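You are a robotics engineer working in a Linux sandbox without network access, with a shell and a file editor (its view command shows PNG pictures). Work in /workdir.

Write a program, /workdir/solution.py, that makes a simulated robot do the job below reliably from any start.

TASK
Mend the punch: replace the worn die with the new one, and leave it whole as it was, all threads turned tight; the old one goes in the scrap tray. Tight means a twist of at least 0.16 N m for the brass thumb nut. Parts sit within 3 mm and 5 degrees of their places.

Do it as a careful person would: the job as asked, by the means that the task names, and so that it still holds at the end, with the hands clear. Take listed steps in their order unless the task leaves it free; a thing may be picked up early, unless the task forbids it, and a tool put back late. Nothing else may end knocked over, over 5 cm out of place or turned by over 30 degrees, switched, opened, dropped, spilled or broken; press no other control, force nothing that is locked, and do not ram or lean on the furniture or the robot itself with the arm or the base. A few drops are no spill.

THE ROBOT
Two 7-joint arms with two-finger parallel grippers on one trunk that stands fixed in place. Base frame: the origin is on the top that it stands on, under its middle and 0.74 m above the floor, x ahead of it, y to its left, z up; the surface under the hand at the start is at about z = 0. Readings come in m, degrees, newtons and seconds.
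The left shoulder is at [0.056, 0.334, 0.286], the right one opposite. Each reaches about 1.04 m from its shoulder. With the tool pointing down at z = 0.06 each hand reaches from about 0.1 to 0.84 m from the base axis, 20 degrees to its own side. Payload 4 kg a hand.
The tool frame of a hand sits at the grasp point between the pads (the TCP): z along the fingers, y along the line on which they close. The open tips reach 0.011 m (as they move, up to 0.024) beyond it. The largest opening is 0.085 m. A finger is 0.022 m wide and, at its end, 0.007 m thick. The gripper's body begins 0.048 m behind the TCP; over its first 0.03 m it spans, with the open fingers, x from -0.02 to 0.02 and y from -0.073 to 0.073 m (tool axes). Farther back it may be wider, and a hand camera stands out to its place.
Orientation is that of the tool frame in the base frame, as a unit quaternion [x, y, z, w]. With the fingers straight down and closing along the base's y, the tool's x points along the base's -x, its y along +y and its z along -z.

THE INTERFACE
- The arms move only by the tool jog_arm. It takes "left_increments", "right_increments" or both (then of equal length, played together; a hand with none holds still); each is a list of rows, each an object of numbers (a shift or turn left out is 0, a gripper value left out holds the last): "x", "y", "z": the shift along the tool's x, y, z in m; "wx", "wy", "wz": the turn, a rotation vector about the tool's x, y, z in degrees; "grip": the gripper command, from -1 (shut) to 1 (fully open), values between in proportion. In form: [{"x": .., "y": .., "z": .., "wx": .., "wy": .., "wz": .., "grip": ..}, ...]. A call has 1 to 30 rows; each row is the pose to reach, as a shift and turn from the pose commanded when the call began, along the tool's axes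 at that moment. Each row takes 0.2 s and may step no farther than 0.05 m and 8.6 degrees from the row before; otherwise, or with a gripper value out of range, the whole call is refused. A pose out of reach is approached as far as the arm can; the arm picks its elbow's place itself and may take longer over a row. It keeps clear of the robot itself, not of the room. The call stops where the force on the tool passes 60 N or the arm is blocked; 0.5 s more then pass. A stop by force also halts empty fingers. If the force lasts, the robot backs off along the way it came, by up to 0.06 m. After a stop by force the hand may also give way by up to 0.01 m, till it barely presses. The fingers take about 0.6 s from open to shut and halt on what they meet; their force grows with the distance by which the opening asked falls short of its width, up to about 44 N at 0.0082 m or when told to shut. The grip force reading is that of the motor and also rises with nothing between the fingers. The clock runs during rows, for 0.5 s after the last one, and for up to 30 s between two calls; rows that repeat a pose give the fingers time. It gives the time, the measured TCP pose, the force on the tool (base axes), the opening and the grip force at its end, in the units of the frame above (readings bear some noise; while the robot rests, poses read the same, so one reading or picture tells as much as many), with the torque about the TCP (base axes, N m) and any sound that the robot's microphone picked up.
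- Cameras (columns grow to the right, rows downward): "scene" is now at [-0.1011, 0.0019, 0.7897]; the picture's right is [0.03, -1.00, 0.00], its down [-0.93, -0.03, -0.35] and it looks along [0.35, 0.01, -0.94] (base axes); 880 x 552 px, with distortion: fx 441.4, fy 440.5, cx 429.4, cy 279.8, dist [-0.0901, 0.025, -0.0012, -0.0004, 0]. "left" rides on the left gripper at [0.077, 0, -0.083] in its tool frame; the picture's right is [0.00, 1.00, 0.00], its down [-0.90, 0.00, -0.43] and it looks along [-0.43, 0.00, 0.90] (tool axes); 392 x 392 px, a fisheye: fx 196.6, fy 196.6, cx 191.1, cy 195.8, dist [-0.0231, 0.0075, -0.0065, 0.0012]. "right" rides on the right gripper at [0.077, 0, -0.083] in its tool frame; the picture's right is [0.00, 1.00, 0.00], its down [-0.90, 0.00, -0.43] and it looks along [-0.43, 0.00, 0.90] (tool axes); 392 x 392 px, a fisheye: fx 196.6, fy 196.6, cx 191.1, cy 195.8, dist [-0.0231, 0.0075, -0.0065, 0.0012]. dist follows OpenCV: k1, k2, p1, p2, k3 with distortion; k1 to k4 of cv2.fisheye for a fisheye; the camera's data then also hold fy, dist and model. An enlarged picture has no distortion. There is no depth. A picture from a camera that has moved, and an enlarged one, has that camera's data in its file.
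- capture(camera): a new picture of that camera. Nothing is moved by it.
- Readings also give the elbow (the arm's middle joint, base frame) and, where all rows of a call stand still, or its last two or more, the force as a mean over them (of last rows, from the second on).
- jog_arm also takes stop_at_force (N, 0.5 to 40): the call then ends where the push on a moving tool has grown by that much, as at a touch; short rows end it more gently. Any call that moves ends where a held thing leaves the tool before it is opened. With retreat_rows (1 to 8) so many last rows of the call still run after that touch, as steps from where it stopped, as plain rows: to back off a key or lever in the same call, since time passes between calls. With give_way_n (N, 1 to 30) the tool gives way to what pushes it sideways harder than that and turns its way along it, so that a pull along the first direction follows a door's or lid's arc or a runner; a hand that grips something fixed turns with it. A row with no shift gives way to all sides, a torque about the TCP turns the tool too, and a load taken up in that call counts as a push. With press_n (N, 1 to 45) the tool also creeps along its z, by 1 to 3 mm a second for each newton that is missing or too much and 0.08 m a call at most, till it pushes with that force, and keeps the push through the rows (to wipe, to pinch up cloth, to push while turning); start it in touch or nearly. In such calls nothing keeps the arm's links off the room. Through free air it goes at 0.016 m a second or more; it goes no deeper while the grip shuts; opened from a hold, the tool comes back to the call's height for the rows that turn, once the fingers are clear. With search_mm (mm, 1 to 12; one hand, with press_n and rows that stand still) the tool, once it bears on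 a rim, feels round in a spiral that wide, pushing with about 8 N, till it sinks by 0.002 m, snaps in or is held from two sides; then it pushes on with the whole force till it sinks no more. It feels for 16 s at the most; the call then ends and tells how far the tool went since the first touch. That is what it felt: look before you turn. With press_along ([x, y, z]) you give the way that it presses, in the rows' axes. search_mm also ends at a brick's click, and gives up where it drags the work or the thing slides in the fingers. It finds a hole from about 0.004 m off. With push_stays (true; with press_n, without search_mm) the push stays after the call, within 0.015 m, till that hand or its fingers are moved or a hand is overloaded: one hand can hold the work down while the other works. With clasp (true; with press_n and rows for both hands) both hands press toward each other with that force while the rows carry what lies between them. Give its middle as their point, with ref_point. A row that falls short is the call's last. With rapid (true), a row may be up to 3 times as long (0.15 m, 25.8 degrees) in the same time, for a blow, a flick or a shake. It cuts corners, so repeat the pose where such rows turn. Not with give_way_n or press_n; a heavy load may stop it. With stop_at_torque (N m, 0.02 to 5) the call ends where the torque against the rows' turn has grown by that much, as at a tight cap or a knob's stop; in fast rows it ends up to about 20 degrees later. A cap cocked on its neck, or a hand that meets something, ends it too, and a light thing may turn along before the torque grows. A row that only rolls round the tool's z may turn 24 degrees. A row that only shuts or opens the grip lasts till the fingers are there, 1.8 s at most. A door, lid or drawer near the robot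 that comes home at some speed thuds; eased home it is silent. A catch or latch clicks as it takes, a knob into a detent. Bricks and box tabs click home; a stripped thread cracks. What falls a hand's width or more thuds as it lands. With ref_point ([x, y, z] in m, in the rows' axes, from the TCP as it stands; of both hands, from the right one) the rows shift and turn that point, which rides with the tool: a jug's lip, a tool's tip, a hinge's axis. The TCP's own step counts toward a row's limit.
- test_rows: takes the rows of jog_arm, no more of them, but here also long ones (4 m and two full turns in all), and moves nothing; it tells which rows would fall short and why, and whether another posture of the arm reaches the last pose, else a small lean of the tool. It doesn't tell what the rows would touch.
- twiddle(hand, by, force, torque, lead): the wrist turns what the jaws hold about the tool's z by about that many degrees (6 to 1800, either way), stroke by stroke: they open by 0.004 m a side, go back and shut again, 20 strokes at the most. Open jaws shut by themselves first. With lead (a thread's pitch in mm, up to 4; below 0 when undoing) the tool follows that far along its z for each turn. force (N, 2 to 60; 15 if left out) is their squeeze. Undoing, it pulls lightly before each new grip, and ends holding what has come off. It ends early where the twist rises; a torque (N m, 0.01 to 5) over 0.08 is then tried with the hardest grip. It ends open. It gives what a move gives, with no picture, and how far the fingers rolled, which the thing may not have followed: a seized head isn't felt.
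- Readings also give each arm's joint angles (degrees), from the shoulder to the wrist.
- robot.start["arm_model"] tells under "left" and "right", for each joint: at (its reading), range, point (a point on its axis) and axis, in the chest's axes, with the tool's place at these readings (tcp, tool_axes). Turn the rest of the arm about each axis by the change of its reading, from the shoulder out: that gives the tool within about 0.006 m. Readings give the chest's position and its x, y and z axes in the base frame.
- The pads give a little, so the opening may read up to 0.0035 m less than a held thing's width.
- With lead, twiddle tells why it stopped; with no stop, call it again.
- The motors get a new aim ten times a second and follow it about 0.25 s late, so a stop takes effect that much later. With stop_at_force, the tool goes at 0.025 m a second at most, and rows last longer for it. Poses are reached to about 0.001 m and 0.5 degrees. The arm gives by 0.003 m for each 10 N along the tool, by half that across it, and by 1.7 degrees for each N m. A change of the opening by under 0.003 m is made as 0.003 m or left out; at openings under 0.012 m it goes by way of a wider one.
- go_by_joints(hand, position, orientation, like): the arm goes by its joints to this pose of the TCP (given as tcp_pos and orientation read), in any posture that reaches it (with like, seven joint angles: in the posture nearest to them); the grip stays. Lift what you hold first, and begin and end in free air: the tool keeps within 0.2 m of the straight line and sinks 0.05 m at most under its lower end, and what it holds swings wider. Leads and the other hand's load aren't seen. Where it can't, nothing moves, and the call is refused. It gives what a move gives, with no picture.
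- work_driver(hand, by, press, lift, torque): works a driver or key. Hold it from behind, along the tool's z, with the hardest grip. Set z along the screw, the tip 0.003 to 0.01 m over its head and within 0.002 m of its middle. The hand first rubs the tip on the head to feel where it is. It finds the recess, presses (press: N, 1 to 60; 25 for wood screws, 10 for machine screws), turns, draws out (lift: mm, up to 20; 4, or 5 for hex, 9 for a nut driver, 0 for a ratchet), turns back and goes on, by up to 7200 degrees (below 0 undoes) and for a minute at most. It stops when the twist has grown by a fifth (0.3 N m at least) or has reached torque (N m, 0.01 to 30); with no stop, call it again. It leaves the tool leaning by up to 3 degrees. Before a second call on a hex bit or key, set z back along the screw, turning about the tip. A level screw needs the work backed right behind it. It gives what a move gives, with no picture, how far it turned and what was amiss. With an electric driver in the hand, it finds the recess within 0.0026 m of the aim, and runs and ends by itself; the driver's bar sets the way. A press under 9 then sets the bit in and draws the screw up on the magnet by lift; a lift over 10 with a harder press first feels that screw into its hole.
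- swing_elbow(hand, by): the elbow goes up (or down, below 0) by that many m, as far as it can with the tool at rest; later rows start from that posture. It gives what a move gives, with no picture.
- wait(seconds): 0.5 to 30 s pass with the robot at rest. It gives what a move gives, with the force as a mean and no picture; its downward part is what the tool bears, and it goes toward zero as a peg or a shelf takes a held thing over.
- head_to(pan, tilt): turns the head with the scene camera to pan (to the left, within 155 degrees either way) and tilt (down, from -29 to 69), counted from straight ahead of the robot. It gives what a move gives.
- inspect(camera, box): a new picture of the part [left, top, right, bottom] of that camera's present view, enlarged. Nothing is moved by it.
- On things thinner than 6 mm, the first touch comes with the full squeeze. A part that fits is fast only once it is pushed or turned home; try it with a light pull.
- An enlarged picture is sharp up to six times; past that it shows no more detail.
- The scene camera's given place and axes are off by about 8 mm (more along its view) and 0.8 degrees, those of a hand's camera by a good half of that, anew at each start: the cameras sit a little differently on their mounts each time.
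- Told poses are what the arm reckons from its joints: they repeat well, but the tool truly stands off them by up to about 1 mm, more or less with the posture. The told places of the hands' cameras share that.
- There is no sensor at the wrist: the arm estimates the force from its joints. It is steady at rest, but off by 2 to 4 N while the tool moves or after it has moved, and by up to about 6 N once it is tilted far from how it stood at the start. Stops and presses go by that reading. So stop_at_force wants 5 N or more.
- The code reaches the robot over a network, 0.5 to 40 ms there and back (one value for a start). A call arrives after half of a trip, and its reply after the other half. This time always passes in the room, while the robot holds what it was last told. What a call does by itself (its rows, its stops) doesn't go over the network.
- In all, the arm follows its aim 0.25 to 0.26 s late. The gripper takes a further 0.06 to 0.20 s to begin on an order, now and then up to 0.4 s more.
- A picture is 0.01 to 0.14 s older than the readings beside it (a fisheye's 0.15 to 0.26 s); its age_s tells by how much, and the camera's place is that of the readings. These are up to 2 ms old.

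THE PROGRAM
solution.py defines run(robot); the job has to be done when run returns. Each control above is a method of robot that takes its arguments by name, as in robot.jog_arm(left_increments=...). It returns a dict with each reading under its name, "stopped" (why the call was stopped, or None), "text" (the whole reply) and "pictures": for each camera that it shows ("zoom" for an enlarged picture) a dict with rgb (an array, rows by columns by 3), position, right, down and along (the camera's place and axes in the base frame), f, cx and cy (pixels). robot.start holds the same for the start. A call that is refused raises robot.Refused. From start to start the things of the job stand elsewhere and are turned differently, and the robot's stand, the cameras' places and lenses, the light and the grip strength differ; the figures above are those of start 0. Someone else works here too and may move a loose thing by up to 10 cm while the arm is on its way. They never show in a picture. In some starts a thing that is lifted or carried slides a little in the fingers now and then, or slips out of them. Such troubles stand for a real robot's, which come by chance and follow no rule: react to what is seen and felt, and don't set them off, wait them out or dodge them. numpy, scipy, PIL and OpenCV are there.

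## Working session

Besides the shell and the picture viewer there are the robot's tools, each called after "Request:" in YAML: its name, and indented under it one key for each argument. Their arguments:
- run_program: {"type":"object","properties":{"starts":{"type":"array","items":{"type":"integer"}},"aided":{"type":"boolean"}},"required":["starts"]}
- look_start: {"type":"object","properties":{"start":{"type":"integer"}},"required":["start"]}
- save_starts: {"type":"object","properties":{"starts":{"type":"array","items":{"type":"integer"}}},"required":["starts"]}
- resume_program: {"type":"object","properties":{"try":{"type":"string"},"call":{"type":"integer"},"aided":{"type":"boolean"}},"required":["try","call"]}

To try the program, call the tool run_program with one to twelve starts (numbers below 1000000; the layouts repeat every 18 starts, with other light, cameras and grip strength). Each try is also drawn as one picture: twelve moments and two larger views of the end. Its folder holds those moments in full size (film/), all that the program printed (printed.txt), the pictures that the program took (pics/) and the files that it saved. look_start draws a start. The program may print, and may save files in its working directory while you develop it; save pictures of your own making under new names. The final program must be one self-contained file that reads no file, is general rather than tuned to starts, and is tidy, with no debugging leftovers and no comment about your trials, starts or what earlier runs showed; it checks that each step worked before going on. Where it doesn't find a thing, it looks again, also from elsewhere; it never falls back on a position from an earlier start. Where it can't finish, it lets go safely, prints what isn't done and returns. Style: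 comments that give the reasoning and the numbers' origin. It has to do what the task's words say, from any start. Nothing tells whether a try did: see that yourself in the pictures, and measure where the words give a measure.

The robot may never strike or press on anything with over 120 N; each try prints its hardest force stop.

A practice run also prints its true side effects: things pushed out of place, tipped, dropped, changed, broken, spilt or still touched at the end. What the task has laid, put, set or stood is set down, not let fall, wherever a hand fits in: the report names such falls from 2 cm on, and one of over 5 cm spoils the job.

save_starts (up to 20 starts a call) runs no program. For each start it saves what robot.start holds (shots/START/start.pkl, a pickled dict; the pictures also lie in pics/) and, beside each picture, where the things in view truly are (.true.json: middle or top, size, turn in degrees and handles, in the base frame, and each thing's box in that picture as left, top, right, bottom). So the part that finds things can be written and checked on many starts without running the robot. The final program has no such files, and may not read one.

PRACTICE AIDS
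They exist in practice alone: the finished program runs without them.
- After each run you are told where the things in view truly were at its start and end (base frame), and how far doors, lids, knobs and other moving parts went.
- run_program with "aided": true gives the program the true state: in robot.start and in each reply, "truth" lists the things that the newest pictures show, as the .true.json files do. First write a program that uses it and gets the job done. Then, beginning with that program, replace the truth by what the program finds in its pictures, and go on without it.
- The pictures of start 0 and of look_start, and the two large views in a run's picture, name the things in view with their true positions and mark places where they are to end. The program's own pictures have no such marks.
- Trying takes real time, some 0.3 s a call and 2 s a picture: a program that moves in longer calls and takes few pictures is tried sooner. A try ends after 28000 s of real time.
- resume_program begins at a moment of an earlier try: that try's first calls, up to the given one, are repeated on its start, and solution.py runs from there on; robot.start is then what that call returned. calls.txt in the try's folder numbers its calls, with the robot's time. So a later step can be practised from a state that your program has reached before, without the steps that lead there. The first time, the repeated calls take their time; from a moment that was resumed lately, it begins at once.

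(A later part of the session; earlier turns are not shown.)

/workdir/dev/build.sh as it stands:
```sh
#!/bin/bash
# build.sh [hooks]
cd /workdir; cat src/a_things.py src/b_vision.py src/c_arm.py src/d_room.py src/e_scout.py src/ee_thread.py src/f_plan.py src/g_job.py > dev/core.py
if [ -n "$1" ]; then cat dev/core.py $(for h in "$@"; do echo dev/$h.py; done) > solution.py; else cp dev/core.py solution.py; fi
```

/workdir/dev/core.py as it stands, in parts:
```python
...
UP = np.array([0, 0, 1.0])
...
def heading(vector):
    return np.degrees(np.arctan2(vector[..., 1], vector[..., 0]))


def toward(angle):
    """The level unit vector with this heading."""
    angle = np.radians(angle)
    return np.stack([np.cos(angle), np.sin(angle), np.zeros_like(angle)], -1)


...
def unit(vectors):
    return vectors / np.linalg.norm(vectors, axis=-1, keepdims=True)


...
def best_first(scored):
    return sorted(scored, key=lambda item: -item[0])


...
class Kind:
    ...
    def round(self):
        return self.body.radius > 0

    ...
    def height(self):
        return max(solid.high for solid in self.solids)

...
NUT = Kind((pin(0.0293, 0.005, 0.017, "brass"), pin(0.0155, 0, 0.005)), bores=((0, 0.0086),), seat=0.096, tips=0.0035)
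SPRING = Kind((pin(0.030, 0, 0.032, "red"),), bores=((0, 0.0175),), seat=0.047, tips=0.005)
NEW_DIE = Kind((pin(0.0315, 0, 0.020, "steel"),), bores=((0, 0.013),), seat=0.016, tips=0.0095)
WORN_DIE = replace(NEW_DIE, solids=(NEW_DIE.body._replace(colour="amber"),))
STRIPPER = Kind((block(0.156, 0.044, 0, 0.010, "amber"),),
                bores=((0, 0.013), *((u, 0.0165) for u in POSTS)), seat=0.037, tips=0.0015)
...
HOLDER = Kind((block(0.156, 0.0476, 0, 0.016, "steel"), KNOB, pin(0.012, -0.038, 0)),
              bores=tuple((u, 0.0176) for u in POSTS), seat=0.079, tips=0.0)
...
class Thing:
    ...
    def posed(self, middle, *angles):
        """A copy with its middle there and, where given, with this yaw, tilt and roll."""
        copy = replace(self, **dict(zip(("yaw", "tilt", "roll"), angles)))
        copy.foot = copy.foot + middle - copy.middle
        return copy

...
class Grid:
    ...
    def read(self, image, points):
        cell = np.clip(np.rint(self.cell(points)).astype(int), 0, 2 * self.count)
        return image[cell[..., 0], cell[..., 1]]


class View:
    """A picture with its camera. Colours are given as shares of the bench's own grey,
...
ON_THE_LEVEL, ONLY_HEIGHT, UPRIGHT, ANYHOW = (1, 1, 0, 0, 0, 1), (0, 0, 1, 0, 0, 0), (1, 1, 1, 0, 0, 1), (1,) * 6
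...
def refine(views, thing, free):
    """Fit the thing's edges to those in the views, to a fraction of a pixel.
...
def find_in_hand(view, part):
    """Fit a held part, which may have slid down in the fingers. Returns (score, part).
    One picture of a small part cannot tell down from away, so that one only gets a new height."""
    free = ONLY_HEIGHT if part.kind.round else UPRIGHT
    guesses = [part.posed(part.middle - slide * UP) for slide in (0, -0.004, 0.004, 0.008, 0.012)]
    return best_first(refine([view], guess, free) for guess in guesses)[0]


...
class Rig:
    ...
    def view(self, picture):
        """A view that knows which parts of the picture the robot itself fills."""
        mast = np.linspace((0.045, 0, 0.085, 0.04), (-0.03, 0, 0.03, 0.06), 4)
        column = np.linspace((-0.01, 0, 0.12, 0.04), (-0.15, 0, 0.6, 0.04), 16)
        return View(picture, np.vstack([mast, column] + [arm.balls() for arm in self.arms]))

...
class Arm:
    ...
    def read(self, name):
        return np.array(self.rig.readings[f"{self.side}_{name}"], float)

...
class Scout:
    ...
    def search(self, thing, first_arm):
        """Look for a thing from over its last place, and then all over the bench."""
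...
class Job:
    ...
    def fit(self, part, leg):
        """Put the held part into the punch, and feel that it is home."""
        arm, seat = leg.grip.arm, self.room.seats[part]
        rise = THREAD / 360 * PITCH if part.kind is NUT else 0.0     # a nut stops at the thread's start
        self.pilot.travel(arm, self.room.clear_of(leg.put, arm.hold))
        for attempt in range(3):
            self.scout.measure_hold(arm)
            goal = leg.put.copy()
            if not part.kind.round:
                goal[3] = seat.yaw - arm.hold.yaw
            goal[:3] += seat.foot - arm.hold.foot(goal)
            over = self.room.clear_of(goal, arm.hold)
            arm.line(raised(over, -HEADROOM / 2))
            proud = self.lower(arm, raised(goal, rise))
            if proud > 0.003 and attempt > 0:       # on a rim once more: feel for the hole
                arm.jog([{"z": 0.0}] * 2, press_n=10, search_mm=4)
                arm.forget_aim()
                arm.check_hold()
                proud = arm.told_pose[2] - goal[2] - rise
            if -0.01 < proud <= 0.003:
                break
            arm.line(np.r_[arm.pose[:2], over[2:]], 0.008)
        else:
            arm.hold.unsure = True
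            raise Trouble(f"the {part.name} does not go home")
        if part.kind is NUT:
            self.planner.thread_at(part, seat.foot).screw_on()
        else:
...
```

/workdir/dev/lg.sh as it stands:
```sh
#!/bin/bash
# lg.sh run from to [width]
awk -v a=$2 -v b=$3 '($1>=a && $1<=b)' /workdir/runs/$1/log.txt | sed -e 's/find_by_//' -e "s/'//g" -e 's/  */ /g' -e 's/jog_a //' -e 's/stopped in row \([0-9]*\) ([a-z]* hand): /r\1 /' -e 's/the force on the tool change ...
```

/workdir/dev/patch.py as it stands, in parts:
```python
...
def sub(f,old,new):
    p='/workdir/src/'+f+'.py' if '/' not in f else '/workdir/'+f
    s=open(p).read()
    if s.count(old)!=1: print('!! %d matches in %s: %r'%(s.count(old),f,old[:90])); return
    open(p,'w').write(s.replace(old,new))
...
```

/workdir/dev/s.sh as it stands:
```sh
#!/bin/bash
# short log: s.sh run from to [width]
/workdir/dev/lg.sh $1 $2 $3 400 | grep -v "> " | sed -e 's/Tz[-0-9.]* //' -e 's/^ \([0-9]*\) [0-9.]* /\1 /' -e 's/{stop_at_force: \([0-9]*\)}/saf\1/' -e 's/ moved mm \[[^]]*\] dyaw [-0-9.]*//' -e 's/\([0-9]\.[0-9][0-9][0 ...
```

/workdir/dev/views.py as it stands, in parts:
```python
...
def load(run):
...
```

```bash
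cd /workdir && export OMP_NUM_THREADS=1 && cat > /tmp/ih.py <<'E'
import sys; sys.path.insert(0,'/workdir/dev')
from views import *
import os
TN = dict(NUT='brass thumb nut', SPRING='red urethane spring', NEW_DIE='new die', WORN_DIE='worn die', STRIPPER='yellow stripper plate', HOLDER='punch holder plate')
out=[]
for f in sorted(glob.glob('/workdir/runs/0*/views.pkl')):
    run=f.split('/')[-2]
    if run<'012': continue
    try:
      for r in load(run):
        if r['f']!='find_in_hand' or not r['thing'] or not r['thing'].kind.round: continue
        t=r['thing']; c=[x for x in r['pic'].get('truth') or () if x.get('name')==TN[r['kind']] and 'centre' in x]
        if not c: continue
        x=min(c,key=lambda x:np.linalg.norm(x['centre']-t.middle))
        true=np.r_[x['centre'][:2],x['foot_top_z'][1]-t.kind.height]
        if np.linalg.norm(true-t.foot)>0.03: continue
        r['true']=true; r['tilt']=x.get('tilt'); del r['view'],r['thing']; out.append(r)
    except Exception as e: print(run,e)
pickle.dump(out,open('/tmp/ih.pkl','wb'))
print(len(out))
for r in out:
    ax=unit((r['eye']-r['foot'])*(1,1,0)); d=r['true']-r['foot']
    v=1000*np.array([d@ax,d@np.cross(UP,ax),d[2]])
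    if np.abs(v).max()>1.8: print(r['run'],r['n'],r['name'],v.round(1),r['tilt'])
E
python3 /tmp/ih.py
```

```text
245
015_start0 266 new die [2.6 1.2 2.6] 0
015_start0 307 left spring [ 2.7  0.5 -2. ] 0
015_start10 204 new die [2.4 0.8 3.9] 1
015_start10 245 left spring [1.5 0.2 3.2] 0
015_start10 268 right spring [ 1.5 -0.3  2.4] 0
015_start8 207 new die [3.1 1.1 3.1] 1
015_start9 207 new die [ 2.6 -0.1  2.3] 1
016_start1 263 left spring [-2.3 -0.1 -0.5] 0
016_start11 333 right nut [ 0.2 -0.5 -4.1] 1
016_start12 275 right spring [ 0.1  0.3 -3.9] 0
016_start12 309 left nut [ 0.6 -0.3 -2.1] 0
016_start3 214 new die [ 0.5  0.  -4.6] 0
016_start6 233 left spring [ 1.   0.2 -2.5] 1
018_start19 369 left nut [-2.   0.2  0.1] 180
020_start54 530 new die [ 1.  -0.3  3.1] 3
020_start58 492 left spring [-0.6 -0.2 -2.7] 0
020_start58 498 left spring [-0.4 -0.1 -2.1] 1
022_start74 480 left spring [-0.8  0.1 -3.3] 1
022_start88 535 left nut [1.8 0.4 0. ] 0
024_start105 405 left nut [-3.2  0.4  0.6] 0
024_start105 410 left nut [-3.2  0.4 -5.1] 0
024_start105 416 left nut [-2.9  0.5 -3.8] 0
```

```bash
cd /workdir && dev/s.sh 024_start105 390 422 230
```

```text
390 . l 17 saf8 p [0.198 -0.261 0.099] y-78.2 l-0.1 w0.047 F [0.2 -2.3 -1.7] STOP r13 touch 
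391 . l 1 p [0.198 -0.261 0.099] y-78.2 l-0.1 w0.063 F [-1.1 -2.2 -0.1] 
392 . l 3 p [0.198 -0.262 0.150] y-78.2 l-0.1 w0.063 F [-1.3 -1.6 -0.9] 
394 SEE edges pic 394 holder plate scores [0.85, 0.34, 0.34] at [0.198 -0.260 0.079 ] miss mm [0.5 0.5] top -0.0 tilt 0/0 yaw -0.2
394 LEG left 0 w 0.029 top [0. 0. 1.] pick [0.325 0.09 0.027 345. 0. ] put [0.187 -0.204 0.123 375. 0. ] onto punch
395 . l 1 p [0.198 -0.262 0.149] y-78.2 l-0.2 w0.045 F [-1.6 -1.9 -0.7] 
396 . l 16 p [0.327 0.089 0.076] y-15.1 l0.0 w0.045 F [-1.2 -2. 0.2] 
398 SEE edges pic 398 left nut scores [0.89, 0.46] at [0.325 0.090 0. ] miss mm [-0.4 0.1] top 0.0 tilt 0/0
399 . l 2 p [0.326 0.090 0.054] y-15.2 l-0.1 w0.045 F [-0.4 -0.9 0.3] 
400 . l 6 saf10 p [0.326 0.090 0.026] y-15.2 l-0.1 w0.045 F [-0.5 -1.9 -0.4] 
401 . l 1 p [0.326 0.090 0.026] y-15.2 l-0.1 w0.029 F [-0.4 -1.9 -0.2] 
402 . l 5 p [0.326 0.090 0.064] y-15.2 l-0.1 w0.029 F [-0.4 -2.6 -1.9] 
403 . l 23 p [0.187 -0.203 0.154 ] y14.7 l-0.0 w0.029 F [-1.4 -1.2 -0.5] 
405 SEE find_in_hand pic 405 left nut scores [0.49] at [0.186 -0.203 0.132] miss mm [3.2 0.4] top 4.6 tilt 0/0
406 . l 1 p [0.188 -0.203 0.140] y14.7 l-0.0 w0.029 F [-1.1 -1.3 -0.8] 
407 . l 10 saf8 p [0.188 -0.203 0.133] y14.7 l0.0 w0.029 F [-1.8 -0.8 0.8] STOP r4 touch 
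408 . l 2 p [0.188 -0.203 0.150] y15.2 l-0.0 w0.029 F [-1. -2. -1.2] 
410 SEE find_in_hand pic 410 left nut scores [0.49] at [0.187 -0.203 0.127] miss mm [3.2 0.5] top 4.8 tilt 0/0
411 . l 1 p [0.188 -0.203 0.139] y15.2 l0.0 w0.029 F [-0.1 -1.9 -0.2] 
412 . l 10 saf8 p [0.187 -0.203 0.133] y15.2 l0.0 w0.029 F [-0.1 -1.1 0. ] STOP r4 touch 
413 . l 2 {press_n: 10, search_mm: 4} p [0.191 -0.203 0.128] y14.9 l-0.5 w0.029 F [-1. -0.9 0.9] STOP r2 it sank and bears again, or is held from two sides; the commanded pose is now th left joints allow a turn about the tools z o
414 . l 3 p [0.192 -0.203 0.149] y15.1 l-0.2 w0.029 F [-0.3 -1.8 -1.2] 
416 SEE find_in_hand pic 416 left nut scores [0.59] at [0.190 -0.203 0.129] miss mm [2.9 0.3] top 5.8 tilt 0/0
417 . l 1 p [0.187 -0.203 0.138] y14.9 l0.2 w0.029 F [0.8 -1.7 -0.1] 
418 . l 10 saf8 p [0.187 -0.203 0.132] y14.9 l0.0 w0.029 F [-1.3 -1.5 0.8] STOP r4 touch 
419 . l 2 {press_n: 10, search_mm: 4} p [0.191 -0.202 0.128 ] y14.9 l-0.1 w0.029 F [-1.6 -3.5 1.2] STOP r2 it sank and bears again, or is held from two sides; the commanded pose is now th left joints allow a turn about the tools z
420 . l 3 p [0.191 -0.202 0.148] y14.9 l0.1 w0.029 F [-0.9 -3.1 -0.7] 
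420 ! Trouble in fit: the left nut does not go home
420 PRINT the left nut does not go home; trying again
420 LEG left 0 w 0.029 top [0. 0. 1.] pick None put [0.326 0.054 0.027 240. 0. ] onto None
421 . l 27 p [0.325 0.053 0.057] y240.3 l-0.3 w0.029 F [-0.7 -2.6 0. ] 
422 . l 14 saf8 p [0.324 0.054 0.024] y240.2 l0.1 w0.029 F [-3. -2.8 0.6] STOP r11 touch 
```

```bash
cd /workdir && export OMP_NUM_THREADS=1 && python3 dev/views.py 024_start105 420 397 398 396 405 410 416
```

```text
(no output)
```

View /tmp/m.png

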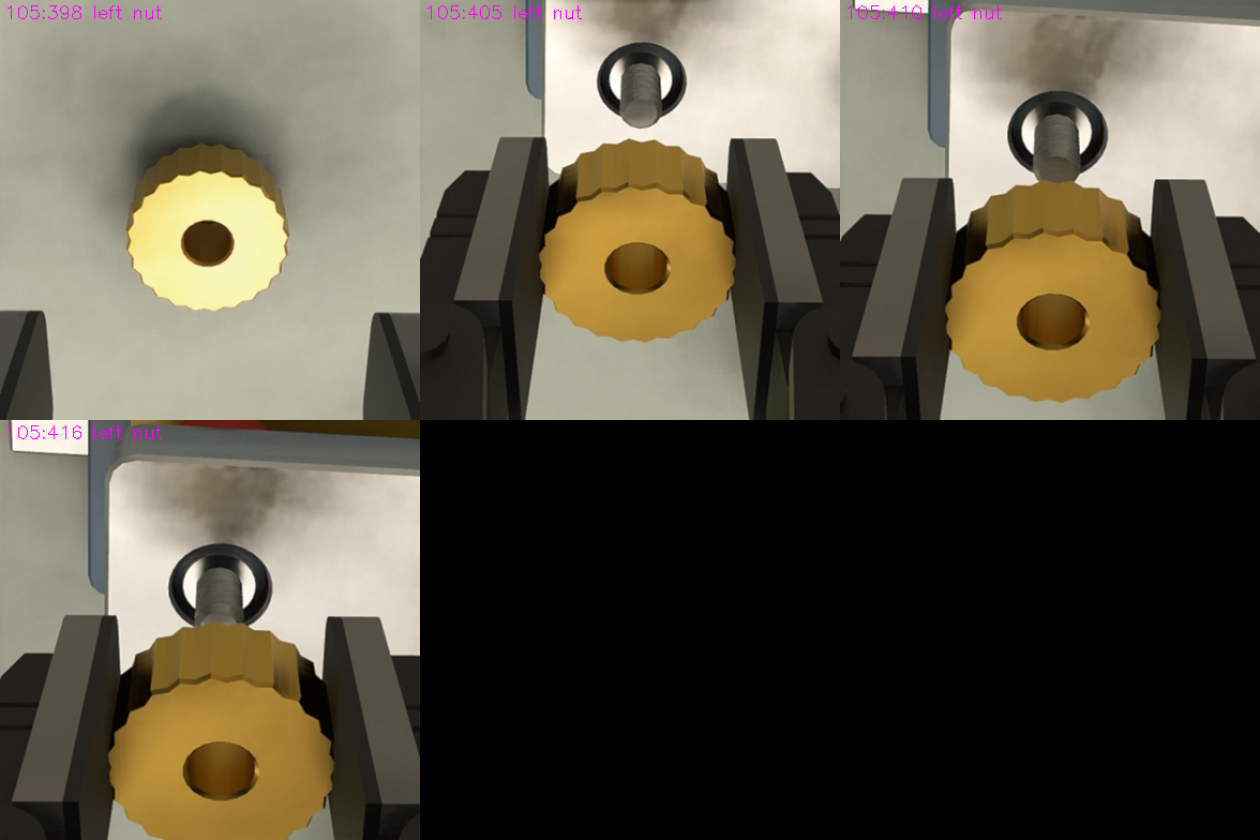

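```bash
cd /workdir && export OMP_NUM_THREADS=1 && cat > /tmp/pr.py <<'E'
import re,glob,numpy as np,collections
seat=dict(nut=.096+.0075,spring=.047,die=.016,stripper=.037,holder=.079)
R=collections.defaultdict(list)
for f in sorted(glob.glob('/workdir/runs/0*/log.txt')):
    run=f.split('/')[-2]
    if run<'016': continue
    L=open(f).read().split('\n'); z=None; cur=None
    for l in L:
        m=re.search(r' p \[([^\]]*)\]',l)
        if m and ' . ' in l:
            z=float(m.group(1).split()[2])
            if cur and 'stop_at_force' in l and 'STOP' in l:
                k,off,top,n,sc=cur; R[k].append((1000*(z+off-seat[k]),top,run,n,sc)); cur=None
        if 'SEE find_in_hand' in l:
            k=[k for k in seat if k in l.split('scores')[0]][0]
            at=float(re.search(r'at \[([^\]]*)\]',l).group(1).split()[2]); t=re.search(r'top (-?[\d.]+)',l)
            cur=(k,at-z,float(t.group(1)) if t else np.nan,l.split()[0],re.search(r"scores \['([\d.]+)",l).group(1))
for k,v in R.items():
    a=np.array([x[0] for x in v]); print(k,len(a),np.percentile(a,[0,5,25,50,75,95,100]).round(1), 'top err',np.nanpercentile([x[1] for x in v],[0,5,50,95,100]).round(1),'score',np.percentile([float(x[4]) for x in v],[0,5,25,50,100]).round(2))
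    print('   ',[(round(x[0],1),)+x[1:] for x in v if x[0]>np.median(a)+2])
E
python3 /tmp/pr.py
cat > /tmp/ih2.py <<'E'
import sys; sys.path.insert(0,'/workdir/dev')
from views import *
import collections
D=pickle.load(open('/tmp/ih.pkl','rb'))
R=collections.defaultdict(list)
for r in D:
    if r['run']<'016' or r['tilt']>20: continue
    v=View(r['pic'],r['spheres']); v.eye,v.axes,v.grey=r['eye'],r['axes'],r['grey']
    t=Thing(r['name'],getattr(core,r['kind']),r['foot'],r['yaw'])
    ax=unit((r['eye']-r['foot'])*(1,1,0))
    def err(s):
        d=s.foot-r['true']; return 1000*np.array([d@ax,d@np.cross(UP,ax),d[2]])
    s1,a=find_in_hand(v,t)
    gs=[t.posed(t.middle-s*UP+x*ax) for s in (0,0.004,0.008) for x in (0,-0.003,0.003)]
    s2,b=best_first(refine([v],g,UPRIGHT) for g in gs)[0]
    s3,c=best_first(refine([v],t.posed(t.middle+x*ax),ON_THE_LEVEL) for x in (0,-0.004,0.004))[0]
    R[r['kind']].append(np.r_[s1,err(a),s2,err(b),s3,err(c),err(t)])
    if np.abs(err(t)).max()>1.8: print(r['run'],r['n'],r['kind'],err(t).round(1),'H %.2f'%s1,err(a).round(1),'U %.2f'%s2,err(b).round(1),'L %.2f'%s3,err(c).round(1))
for k,v in R.items():
    v=np.array(v); print(k,len(v)); print(np.percentile(v,[0,5,50,95,100],axis=0).round(2))
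E
python3 /tmp/ih2.py
```

```text
die 57 [-1.4 -0.8 -0.2  0.4  4.9  6.1  6.2] top err [-2.5 -1.5 -0.2  0.8  1.6] score [0.59 0.75 0.8  0.83 0.94]
    [(5.7, -0.1, '016_start11', '199', '0.82'), (6.1, -0.3, '016_start11', '204', '0.81'), (6.1, -1.0, '016_start5', '276', '0.83'), (5.8, -1.6, '020_start54', '525', '0.92'), (3.2, -2.5, '020_start54', '530', '0.76'), (6.0, 0.3, '020_start59', '330', '0.78'), (5.2, -0.9, '020_start59', '335', '0.84'), (5.0, -0.1, '020_start68', '508', '0.82'), (6.2, -0.5, '022_start75', '503', '0.83'), (5.1, 0.1, '022_start77', '319', '0.84'), (6.0, -0.3, '022_start77', '324', '0.92'), (5.3, -0.7, '022_start78', '371', '0.73'), (4.4, -1.2, '022_start78', '376', '0.77'), (4.9, -0.8, '022_start85', '257', '0.85'), (6.1, -0.7, '022_start85', '262', '0.79'), (5.7, -0.2, '024_start105', '314', '0.88'), (5.9, -0.3, '024_start105', '319', '0.88'), (4.7, -1.2, '024_start99', '229', '0.92'), (3.9, -1.7, '024_start99', '234', '0.80')]
stripper 46 [-1.6 -1.3 -0.8 -0.6 -0.3  0.   1.6] top err [-2.  -1.5 -0.7 -0.   0.3] score [0.85 0.85 0.88 0.9  0.99]
    [(1.6, -0.9, '024_start105', '337', '0.88')]
spring 92 [-0.8 -0.7 -0.2  0.1  0.6  2.7  4.4] top err [-1.  -0.8  0.   2.4  4.6] score [0.22 0.35 0.67 0.73 0.83]
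    [(2.4, 3.1, '016_start1', '280', '0.60'), (2.3, 2.2, '016_start4', '251', '0.41'), (2.3, 2.0, '019_start40', '393', '0.36'), (2.7, 0.1, '019_start46', '493', '0.78'), (3.0, 3.1, '020_start58', '487', '0.65'), (2.7, 2.6, '020_start58', '492', '0.24'), (2.8, 2.0, '020_start58', '498', '0.22'), (4.4, 4.6, '020_start58', '543', '0.33'), (2.8, 2.5, '022_start79', '339', '0.38'), (2.1, 1.9, '024_start97', '361', '0.31')]
holder 43 [-2.5 -1.9 -1.1 -0.4  0.1  0.8  1.2] top err [-11.1  -2.5  -0.6   0.2   0.4] score [0.59 0.69 0.82 0.86 0.92]
    []
nut 84 [-4.8 -1.7 -0.7 -0.3  0.3  2.3  9.4] top err [-4.1 -1.   0.2  2.   5.8] score [0.49 0.67 0.8  0.86 1.  ]
    [(2.5, -1.3, '018_start19', '369', '0.67'), (8.7, 4.6, '024_start105', '405', '0.49'), (7.8, 4.8, '024_start105', '410', '0.49'), (9.4, 5.8, '024_start105', '416', '0.59'), (2.5, 2.8, '024_start90', '446', '0.71')]
016_start1 263 SPRING [2.3 0.1 0.5] H 0.69 [2.3 0.1 0.9] U 0.88 [-1.5 -0.  -2.6] L 0.80 [ 1.9 -0.3  0.5]
016_start11 333 NUT [-0.2  0.5  4.1] H 0.97 [-0.2  0.5  0.6] U 0.90 [-1.6  0.2 -0.9] L 0.62 [1.8 0.5 4.1]
016_start12 275 SPRING [-0.1 -0.3  3.9] H 0.81 [-0.1 -0.3  0.7] U 0.92 [-2.3 -0.6 -1.4] L 0.53 [2.7 0.2 3.9]
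016_start12 309 NUT [-0.6  0.3  2.1] H 0.84 [-0.6  0.3 -0.2] U 0.91 [-2.   0.3 -1.7] L 0.73 [0.6 0.2 2.1]
016_start3 214 NEW_DIE [-0.5 -0.   4.6] H 0.82 [-0.5 -0.  -0.7] U 0.91 [-0.8  0.2 -1.1] L 0.61 [1.9 0.1 4.6]
016_start6 233 SPRING [-1.  -0.2  2.5] H 0.74 [-1.  -0.2 -0.8] U 0.86 [-2.9 -0.3 -2.4] L 0.70 [ 2.4 -0.4  2.5]
020_start54 530 NEW_DIE [-1.   0.3 -3.1] H 0.76 [-1.   0.3 -2.5] U 0.81 [0.8 0.1 0.2] L 0.67 [-2.1  0.1 -3.1]
020_start58 492 SPRING [0.6 0.2 2.7] H 0.24 [0.6 0.2 2.6] U 0.24 [0.5 0.  2.4] L 0.24 [0.7 0.  2.7]
020_start58 498 SPRING [0.4 0.1 2.1] H 0.22 [0.4 0.1 2. ] U 0.24 [ 0.5 -0.1  2.2] L 0.24 [ 0.5 -0.1  2.1]
022_start74 480 SPRING [ 0.8 -0.1  3.3] H 0.67 [ 0.8 -0.1  0.4] U 0.91 [-1.6 -0.3 -1.6] L 0.50 [ 1.1 -0.5  3.3]
022_start88 535 NUT [-1.8 -0.4 -0. ] H 0.87 [-1.8 -0.4  0.2] U 0.97 [-2.4 -0.1 -0.7] L 0.97 [-2.  -0.1 -0. ]
024_start105 405 NUT [ 3.2 -0.4 -0.6] H 0.49 [ 3.2 -0.4  4.6] U 0.99 [-1.9 -0.4 -1.7] L 0.95 [-1.1 -0.5 -0.6]
024_start105 410 NUT [ 3.2 -0.4  5.1] H 0.49 [ 3.2 -0.4  4.8] U 0.99 [-1.8 -0.3 -1.4] L 0.56 [ 2.6 -0.2  5.1]
024_start105 416 NUT [ 2.9 -0.5  3.8] H 0.59 [ 2.9 -0.5  5.8] U 0.83 [-0.8 -0.4  0.5] L 0.70 [ 1.5 -0.2  3.8]
NEW_DIE 52
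[[ 0.73 -1.64 -1.12 -2.47  0.75 -2.53 -1.41 -2.2   0.61 -2.15 -1.4  -3.14 -1.64 -1.12 -3.14]
 [ 0.76 -1.37 -0.63 -1.52  0.8  -2.24 -0.88 -1.99  0.72 -1.73 -0.86 -1.45 -1.37 -0.63 -1.45]
 [ 0.83 -0.65  0.16 -0.2   0.87 -1.27  0.03 -1.12  0.85 -0.63  0.04 -0.2  -0.65  0.16 -0.2 ]
 [ 0.92  0.34  0.81  0.54  0.94  0.43  0.72  0.38  0.92  0.56  0.7   1.32  0.34  0.81  1.32]
 [ 0.92  0.38  1.01  1.51  0.96  0.84  0.84  1.15  0.95  1.94  0.78  4.6   0.38  1.01  4.6 ]]
SPRING 78
[[ 0.22 -1.09 -1.18 -0.99  0.24 -3.18 -1.52 -3.11  0.24 -2.   -1.49 -1.1  -1.09 -1.18 -1.1 ]
 [ 0.33 -0.92 -0.63 -0.75  0.34 -2.96 -0.9  -2.7   0.37 -1.62 -0.87 -0.7  -0.92 -0.63 -0.7 ]
 [ 0.73  0.02  0.08 -0.03  0.87 -2.11 -0.02 -2.09  0.7  -0.56 -0.02  0.05  0.02  0.08  0.05]
 [ 0.8   0.83  0.74  2.53  0.96  0.2   0.69  2.15  0.81  1.11  0.63  2.19  0.83  0.74  2.19]
 [ 0.81  2.33  0.93  4.6   1.    0.99  0.99  4.22  0.84  2.73  1.19  3.9   2.33  0.93  3.9 ]]
NUT 77
[[ 0.49 -1.83 -1.15 -1.3   0.62 -2.84 -1.74 -2.2   0.56 -1.97 -1.58 -0.8  -1.83 -1.15 -0.8 ]
 [ 0.68 -1.25 -0.91 -0.71  0.86 -2.29 -1.12 -1.74  0.73 -1.59 -1.08 -0.52 -1.25 -0.91 -0.52]
 [ 0.87 -0.39 -0.11  0.22  0.95 -1.48 -0.2  -0.98  0.93 -0.71 -0.1  -0.   -0.39 -0.11 -0.  ]
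 [ 0.98  0.69  0.69  2.13  0.99 -0.39  0.7   0.02  0.98  0.69  0.65  1.7   0.69  0.69  1.7 ]
 [ 1.    3.25  0.93  5.77  0.99  0.01  0.83  0.79  1.    2.57  0.82  5.12  3.25  0.93  5.12]]
```

```bash
cd /workdir && export OMP_NUM_THREADS=1 && cat > /tmp/ih3.py <<'E'
import sys; sys.path.insert(0,'/workdir/dev')
from views import *
import collections
D=pickle.load(open('/tmp/ih.pkl','rb'))
R=collections.defaultdict(list)
def new(view,part):
    free = ONLY_HEIGHT if part.kind.round else UPRIGHT
    fits = [refine([view], part.posed(part.middle - slide * UP), free) for slide in (0, -0.004, 0.004, 0.008, 0.012)]
    away = toward(heading(part.middle - view.eye))
    fits += [refine([view], part.posed(part.middle + roll * away), ON_THE_LEVEL) for roll in (-0.003, 0.003)]
    return best_first(fits)[0]
for r in D:
    if r['run']<'016' or r['tilt']>20: continue
    v=View(r['pic'],r['spheres']); v.eye,v.axes,v.grey=r['eye'],r['axes'],r['grey']
    t=Thing(r['name'],getattr(core,r['kind']),r['foot'],r['yaw'])
    ax=unit((r['eye']-r['foot'])*(1,1,0))
    def err(s):
        d=s.foot-r['true']; return 1000*np.array([d@ax,d@np.cross(UP,ax),d[2]])
    s1,a=find_in_hand(v,t); s2,b=new(v,t)
    if s1<.35:a=t
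    if s2<.35:b=t
    if (r['run'],r['n']) not in (('024_start105',410),('024_start105',416)): R[r['kind']].append(np.r_[s1,err(a),s2,err(b),err(t)])
    if max(np.abs(err(a)).max(),np.abs(err(b)).max())>1.8: print(r['run'],r['n'],r['kind'],err(t).round(1),'H %.2f'%s1,err(a).round(1),'N %.2f'%s2,err(b).round(1))
for k,v in R.items():
    v=np.array(v); print(k,len(v)); print(np.percentile(v,[0,5,50,95,100],axis=0).round(2)); print('rms',np.sqrt((v**2).mean(0)).round(2))
E
python3 /tmp/ih3.py
```

```text
016_start1 263 SPRING [2.3 0.1 0.5] H 0.69 [2.3 0.1 0.9] N 0.69 [2.3 0.1 0.9]
016_start1 280 SPRING [ 1.6 -0.2  0.8] H 0.60 [ 1.6 -0.2  3.1] N 0.65 [ 0.2 -0.9  0.8]
016_start13 258 SPRING [-0.3  0.8 -0.5] H 0.66 [-0.3  0.8 -0. ] N 0.69 [-2.   0.3 -0.5]
016_start4 251 SPRING [0.  0.6 0. ] H 0.41 [0.  0.6 2.2] N 0.44 [-1.2  0.2  0. ]
018_start33 575 NUT [-0.8  0.9 -0.7] H 0.80 [-0.8  0.9  0.8] N 0.86 [-1.9  0.5 -0.7]
019_start40 393 SPRING [-0.5 -0.4  0. ] H 0.36 [-0.5 -0.4  2. ] N 0.40 [-1.6 -0.3  0. ]
020_start54 530 NEW_DIE [-1.   0.3 -3.1] H 0.76 [-1.   0.3 -2.5] N 0.76 [-1.   0.3 -2.5]
020_start55 791 NUT [-0.5 -1.1 -0.8] H 0.75 [-0.5 -1.1  0.1] N 0.79 [-1.3 -2.  -0.8]
020_start58 487 SPRING [ 0.8 -0.2  0. ] H 0.65 [ 0.8 -0.2  3.1] N 0.65 [ 0.8 -0.2  3.1]
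020_start58 492 SPRING [0.6 0.2 2.7] H 0.24 [0.6 0.2 2.7] N 0.24 [0.6 0.2 2.7]
020_start58 498 SPRING [0.4 0.1 2.1] H 0.22 [0.4 0.1 2.1] N 0.24 [0.4 0.1 2.1]
022_start79 339 SPRING [-0.2 -0.8 -0.5] H 0.38 [-0.2 -0.8  2.5] N 0.43 [-1.7 -0.9 -0.5]
022_start88 535 NUT [-1.8 -0.4 -0. ] H 0.87 [-1.8 -0.4  0.2] N 0.97 [-2.  -0.1 -0. ]
024_start105 405 NUT [ 3.2 -0.4 -0.6] H 0.49 [ 3.2 -0.4  4.6] N 0.95 [-1.1 -0.5 -0.6]
024_start105 410 NUT [ 3.2 -0.4  5.1] H 0.49 [ 3.2 -0.4  4.8] N 0.56 [ 2.6 -0.2  5.1]
024_start105 416 NUT [ 2.9 -0.5  3.8] H 0.59 [ 2.9 -0.5  5.8] N 0.70 [ 1.5 -0.2  3.8]
024_start90 392 NUT [ 0.  -0.6  0.5] H 0.84 [ 0.  -0.6  2. ] N 1.00 [-1.1 -0.9  0.5]
024_start90 446 NUT [ 0.7 -0.3 -0. ] H 0.71 [ 0.7 -0.3  2.8] N 0.98 [-1.4 -0.8 -0. ]
NEW_DIE 52
[[ 0.73 -1.64 -1.12 -2.47  0.76 -1.65 -1.4  -2.47 -1.64 -1.12 -3.14]
 [ 0.76 -1.37 -0.63 -1.52  0.79 -1.36 -0.69 -1.45 -1.37 -0.63 -1.45]
 [ 0.83 -0.65  0.16 -0.2   0.86 -0.69  0.1  -0.2  -0.65  0.16 -0.2 ]
 [ 0.92  0.34  0.81  0.54  0.92  0.37  0.72  0.72  0.34  0.81  1.32]
 [ 0.92  0.38  1.01  1.51  0.93  0.66  0.78  1.08  0.38  1.01  4.6 ]]
rms [0.84 0.8  0.48 0.79 0.86 0.85 0.47 0.77 0.8  0.48 1.04]
SPRING 78
[[ 0.22 -1.09 -1.18 -0.99  0.24 -2.02 -1.49 -1.1  -1.09 -1.18 -1.1 ]
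 [ 0.33 -0.92 -0.63 -0.75  0.36 -1.24 -0.85 -0.76 -0.92 -0.63 -0.7 ]
 [ 0.73  0.02  0.08 -0.04  0.75 -0.15 -0.   -0.09  0.02  0.08  0.05]
 [ 0.8   0.83  0.74  2.23  0.81  0.7   0.74  1.    0.83  0.74  2.19]
 [ 0.81  2.33  0.93  3.14  0.83  2.33  0.93  3.14  2.33  0.93  3.9 ]]
rms [0.7  0.59 0.45 0.89 0.71 0.74 0.46 0.72 0.59 0.45 0.88]
NUT 75
[[ 0.49 -1.83 -1.15 -1.3   0.59 -1.98 -1.98 -1.3  -1.83 -1.15 -0.8 ]
 [ 0.73 -1.25 -0.91 -0.72  0.84 -1.59 -1.05 -0.68 -1.25 -0.91 -0.53]
 [ 0.87 -0.4  -0.05  0.18  0.94 -0.71 -0.05 -0.1  -0.4  -0.05 -0.  ]
 [ 0.98  0.52  0.69  1.53  0.99  0.1   0.7   0.61  0.52  0.69  1.  ]
 [ 1.    3.22  0.93  4.62  1.    0.65  0.82  1.6   3.22  0.93  4.1 ]]
rms [0.87 0.76 0.5  0.96 0.93 0.89 0.62 0.45 0.76 0.5  0.66]
```

```bash
cd /workdir && export OMP_NUM_THREADS=1 && cat > /tmp/p.py <<'E'
import sys; sys.path.insert(0,'/workdir/dev')
from patch import *
import inspect; 
sub('b_vision', '''    One picture of a small part cannot tell down from away, so that one only gets a new height."""
    free = ONLY_HEIGHT if part.kind.round else UPRIGHT
    guesses = [part.posed(part.middle - slide * UP) for slide in (0, -0.004, 0.004, 0.008, 0.012)]
    return best_first(refine([view], guess, free) for guess in guesses)[0]
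''', '''    One picture of a small part cannot well tell down from away, so that one only gets
    a new height, unless it fits far better as having shifted along the pads."""
    free, away = ONLY_HEIGHT if part.kind.round else UPRIGHT, toward(heading(part.middle - view.eye))
    slid = [refine([view], part.posed(part.middle - by * UP), free) for by in (0, -0.004, 0.004, 0.008, 0.012)]
    shifted = [refine([view], part.posed(part.middle + by * away), ON_THE_LEVEL) for by in (-0.003, 0.003)]
    return best_first(slid + [(score - 0.15, seen) for score, seen in shifted])[0]
''')
sub('g_job', '''# a nut stops at the thread's start
''', '''# a nut stops at the thread's start
        home = 0.002 if part.kind is NUT else 0.003     # on a rim a nut stands 3 mm higher, any other part 5 or more
''')
sub('g_job', 'if proud > 0.003 and attempt > 0:       # on', 'if proud > home and attempt > 0:        # on')
sub('g_job', 'if -0.01 < proud <= 0.003:', 'if -0.01 < proud <= home:')
E
cat dev/patch.py; cat dev/all.sh
```

```text
"""tiny helper: sub(file, old, new)"""
def sub(f,old,new):
    p='/workdir/src/'+f+'.py' if '/' not in f else '/workdir/'+f
    s=open(p).read()
    if s.count(old)!=1: print('!! %d matches in %s: %r'%(s.count(old),f,old[:90])); return
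    open(p,'w').write(s.replace(old,new))
def between(f,a,b,new):
    p='/workdir/src/'+f+'.py' if '/' not in f else '/workdir/'+f
    s=open(p).read()
    if s.count(a)!=1: print('!! %d matches in %s: %r'%(s.count(a),f,a[:90])); return
    i=s.index(a); j=s.find(b,i+1) if b else len(s)
    if j<0: print('!! no end',b); return
    open(p,'w').write(s[:i]+new+s[j:])
#!/bin/bash
cd /workdir; export OMP_NUM_THREADS=1; (python3 dev/mock.py 0 1 2 3 4 5 6 7 8 > /tmp/a.txt 2>&1 & python3 dev/mock.py 9 10 11 12 13 14 15 16 17 > /tmp/b.txt 2>&1; wait); cat /tmp/a.txt /tmp/b.txt | uniq -c | cut -c7-400
```

```bash
cd /workdir && export OMP_NUM_THREADS=1 && python3 /tmp/p.py && dev/build.sh && awk 'length>120' solution.py; python3 -m pyflakes solution.py 2>&1 | head; dev/all.sh
```

```text
python3.13: No module named pyflakes
1 0  nut r0(0.26,0.19)  nut r0(-0.14,0.08)  hol r10(-0.27,0.08)  spr r0(0.16,0.03)  spr r0(0.35,0.21)  str r0(0.30,0.30)  die r0(0.29,0.06)>-10  die r-17(0.42,0.17)* | sim 785 calls 379 pics 50 cpu 26
1 1  nut r0(0.01,0.12)  nut r0(-0.11,0.11)  hol r0(-0.27,0.08)  spr r0(0.24,0.19)  spr r0(-0.18,-0.03)  str r0(0.33,0.25)  die r0(0.29,0.07)>-17  die r-17(0.14,0.10)* | sim 772 calls 377 pics 50 cpu 27
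1 2  nut r0(0.15,0.07)  nut r0(-0.16,0.04)  hol r10(-0.27,0.08)  spr r0(-0.22,0.20)  spr r0(0.02,0.10)  str r0(0.35,0.21)  die r0(0.29,0.06)>-17 | sim 764 calls 366 pics 48 cpu 25
1 3  nut r0(-0.13,0.12)  nut r0(-0.18,-0.02)  hol r0(-0.27,0.08)  spr r0(-0.04,0.11)  spr r0(-0.21,0.19)  str r0(-0.31,0.21)  die r0(0.27,0.05)>-24  die r-17(0.06,0.11)* | sim 776 calls 378 pics 50 cpu 26
1 4  nut r0(0.12,0.12)  nut r0(-0.13,0.10)  hol r10(-0.27,0.09)  spr r0(0.19,0.19)  spr r0(0.28,0.19)  str r0(0.23,0.29)  die r0(0.29,0.06)>-10 | sim 749 calls 363 pics 48 cpu 26
1 5  nut l0(0.10,0.13)  nut l0(-0.12,0.11)  hol l0(-0.27,0.09)  spr l0(-0.04,0.13)  spr l0(-0.17,-0.02)  str l0(-0.29,0.28)  die l0(0.26,0.06)>24 | sim 732 calls 360 pics 48 cpu 26
1 6  nut r0(0.14,0.11)  nut r0(-0.17,0.00)  hol r10(-0.27,0.08)  spr r0(0.06,0.11)  spr r0(0.22,0.17)  str r0(0.36,0.27)  die r0(0.29,0.06)>-17 | sim 755 calls 363 pics 48 cpu 26
1 7  nut r0(0.14,0.09)  nut r0(-0.07,0.13)  hol r-10(-0.27,0.09)  spr r0(0.36,0.18)  spr r0(-0.14,0.14)  str r0(0.49,0.10)  die r0(0.29,0.05)>-10 | sim 767 calls 367 pics 48 cpu 27
1 8  nut r0(0.16,0.13)  nut r0(-0.13,0.09)  hol r10(-0.27,0.08)  spr r0(0.29,0.20)  spr r0(0.01,0.12)  str r0(0.34,0.26)  die r0(0.29,0.06)>-10 | sim 751 calls 364 pics 48 cpu 28
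1 9  nut r0(0.06,0.13)  nut r0(-0.07,0.12)  hol r10(-0.27,0.08)  spr r0(0.28,0.20)  spr r0(-0.14,0.13)  str r0(0.34,0.28)  die r0(0.29,0.06) | sim 755 calls 364 pics 48 cpu 25
1 10  nut r0(0.16,0.06)  nut r0(-0.13,0.09)  hol r17(-0.27,0.09)  spr r0(0.44,0.11)  spr r0(0.38,0.18)  str r0(0.54,0.07)  die r0(0.29,0.06)the tray is not where it was; trying again
1   die r0(0.29,0.06) | sim 772 calls 368 pics 49 cpu 25
1 11  nut r0(0.15,0.07)  nut r0(-0.18,-0.01)  hol r10(-0.27,0.08)  spr r0(-0.14,0.12)  spr r0(-0.01,0.11)  str r0(0.40,0.16)  die r0(0.29,0.06)>-10 | sim 750 calls 363 pics 48 cpu 25
1 12  nut r0(0.06,0.13)  nut r0(-0.19,-0.02)  hol r10(-0.27,0.08)  spr r0(0.14,0.09)  spr r0(-0.04,0.15)  str r0(0.22,0.21)  die r0(0.29,0.05)>-17 | sim 757 calls 365 pics 48 cpu 26
1 13  nut r0(0.26,0.14)  nut r0(-0.13,0.11)  hol r10(-0.27,0.08)  spr r0(-0.01,0.12)  spr r0(0.33,0.20)  str r0(0.26,0.27)  die r0(0.17,0.04)the tray is not where it was; trying again
1   die r0(0.15,0.05)  die r-24(0.41,0.16)* | sim 773 calls 380 pics 51 cpu 27
1 14  nut r0(-0.13,0.12)  nut r0(-0.04,0.11)  hol r10(-0.27,0.09)  spr r0(0.37,0.20)  spr r0(0.03,0.12)  str r0(-0.06,-0.14)  die r0(0.29,0.06) | sim 772 calls 380 pics 48 cpu 27
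1 15  nut l0(-0.18,-0.02)  nut l0(-0.29,0.21)  hol l0(-0.27,0.08)  spr l0(-0.38,0.17)  spr l0(-0.14,0.07)  str l0(-0.14,-0.10)  die l0(-0.36,0.26)*  die l10(0.27,-0.08)>30  die l17(-0.28,0.30)* | sim 810 calls 406 pics 56 cpu 29
1 16  nut r0(0.09,0.13)  nut r0(-0.15,0.06)  hol r17(-0.27,0.08)  spr r0(0.20,0.18)  spr r0(-0.00,0.11)  str r0(0.29,0.23)  die r0(0.29,0.06) | sim 752 calls 363 pics 48 cpu 28
1 17  nut l0(0.15,0.12)  nut l0(-0.15,0.05)  hol l0(-0.27,0.08)  spr l0(0.07,0.10)  spr l0(-0.20,-0.01)  str l0(-0.03,-0.13)  die l0(0.23,-0.00)>10 | sim 733 calls 362 pics 48 cpu 26
```

```bash
cd /workdir && cmp solution.py dev/core.py && cp solution.py /tmp/solution_025.py && rm -rf /tmp/src_v7 && cp -r src /tmp/src_v7 && tail -12 solution.py
```

```text
        part.take_place_of(seat)


def run(robot):
    job = Job(robot)
    try:
        job.work()
    except Exception as problem:        # whatever it is, no part may be left hanging in the hand
        print(f"Stopped: {problem}.")
        print("Not done:", "anything" if job.steps is None else "; ".join(
            f"{part.name} to the {goal.name if goal else 'bench'}" for part, goal in job.steps))
    job.leave()
```

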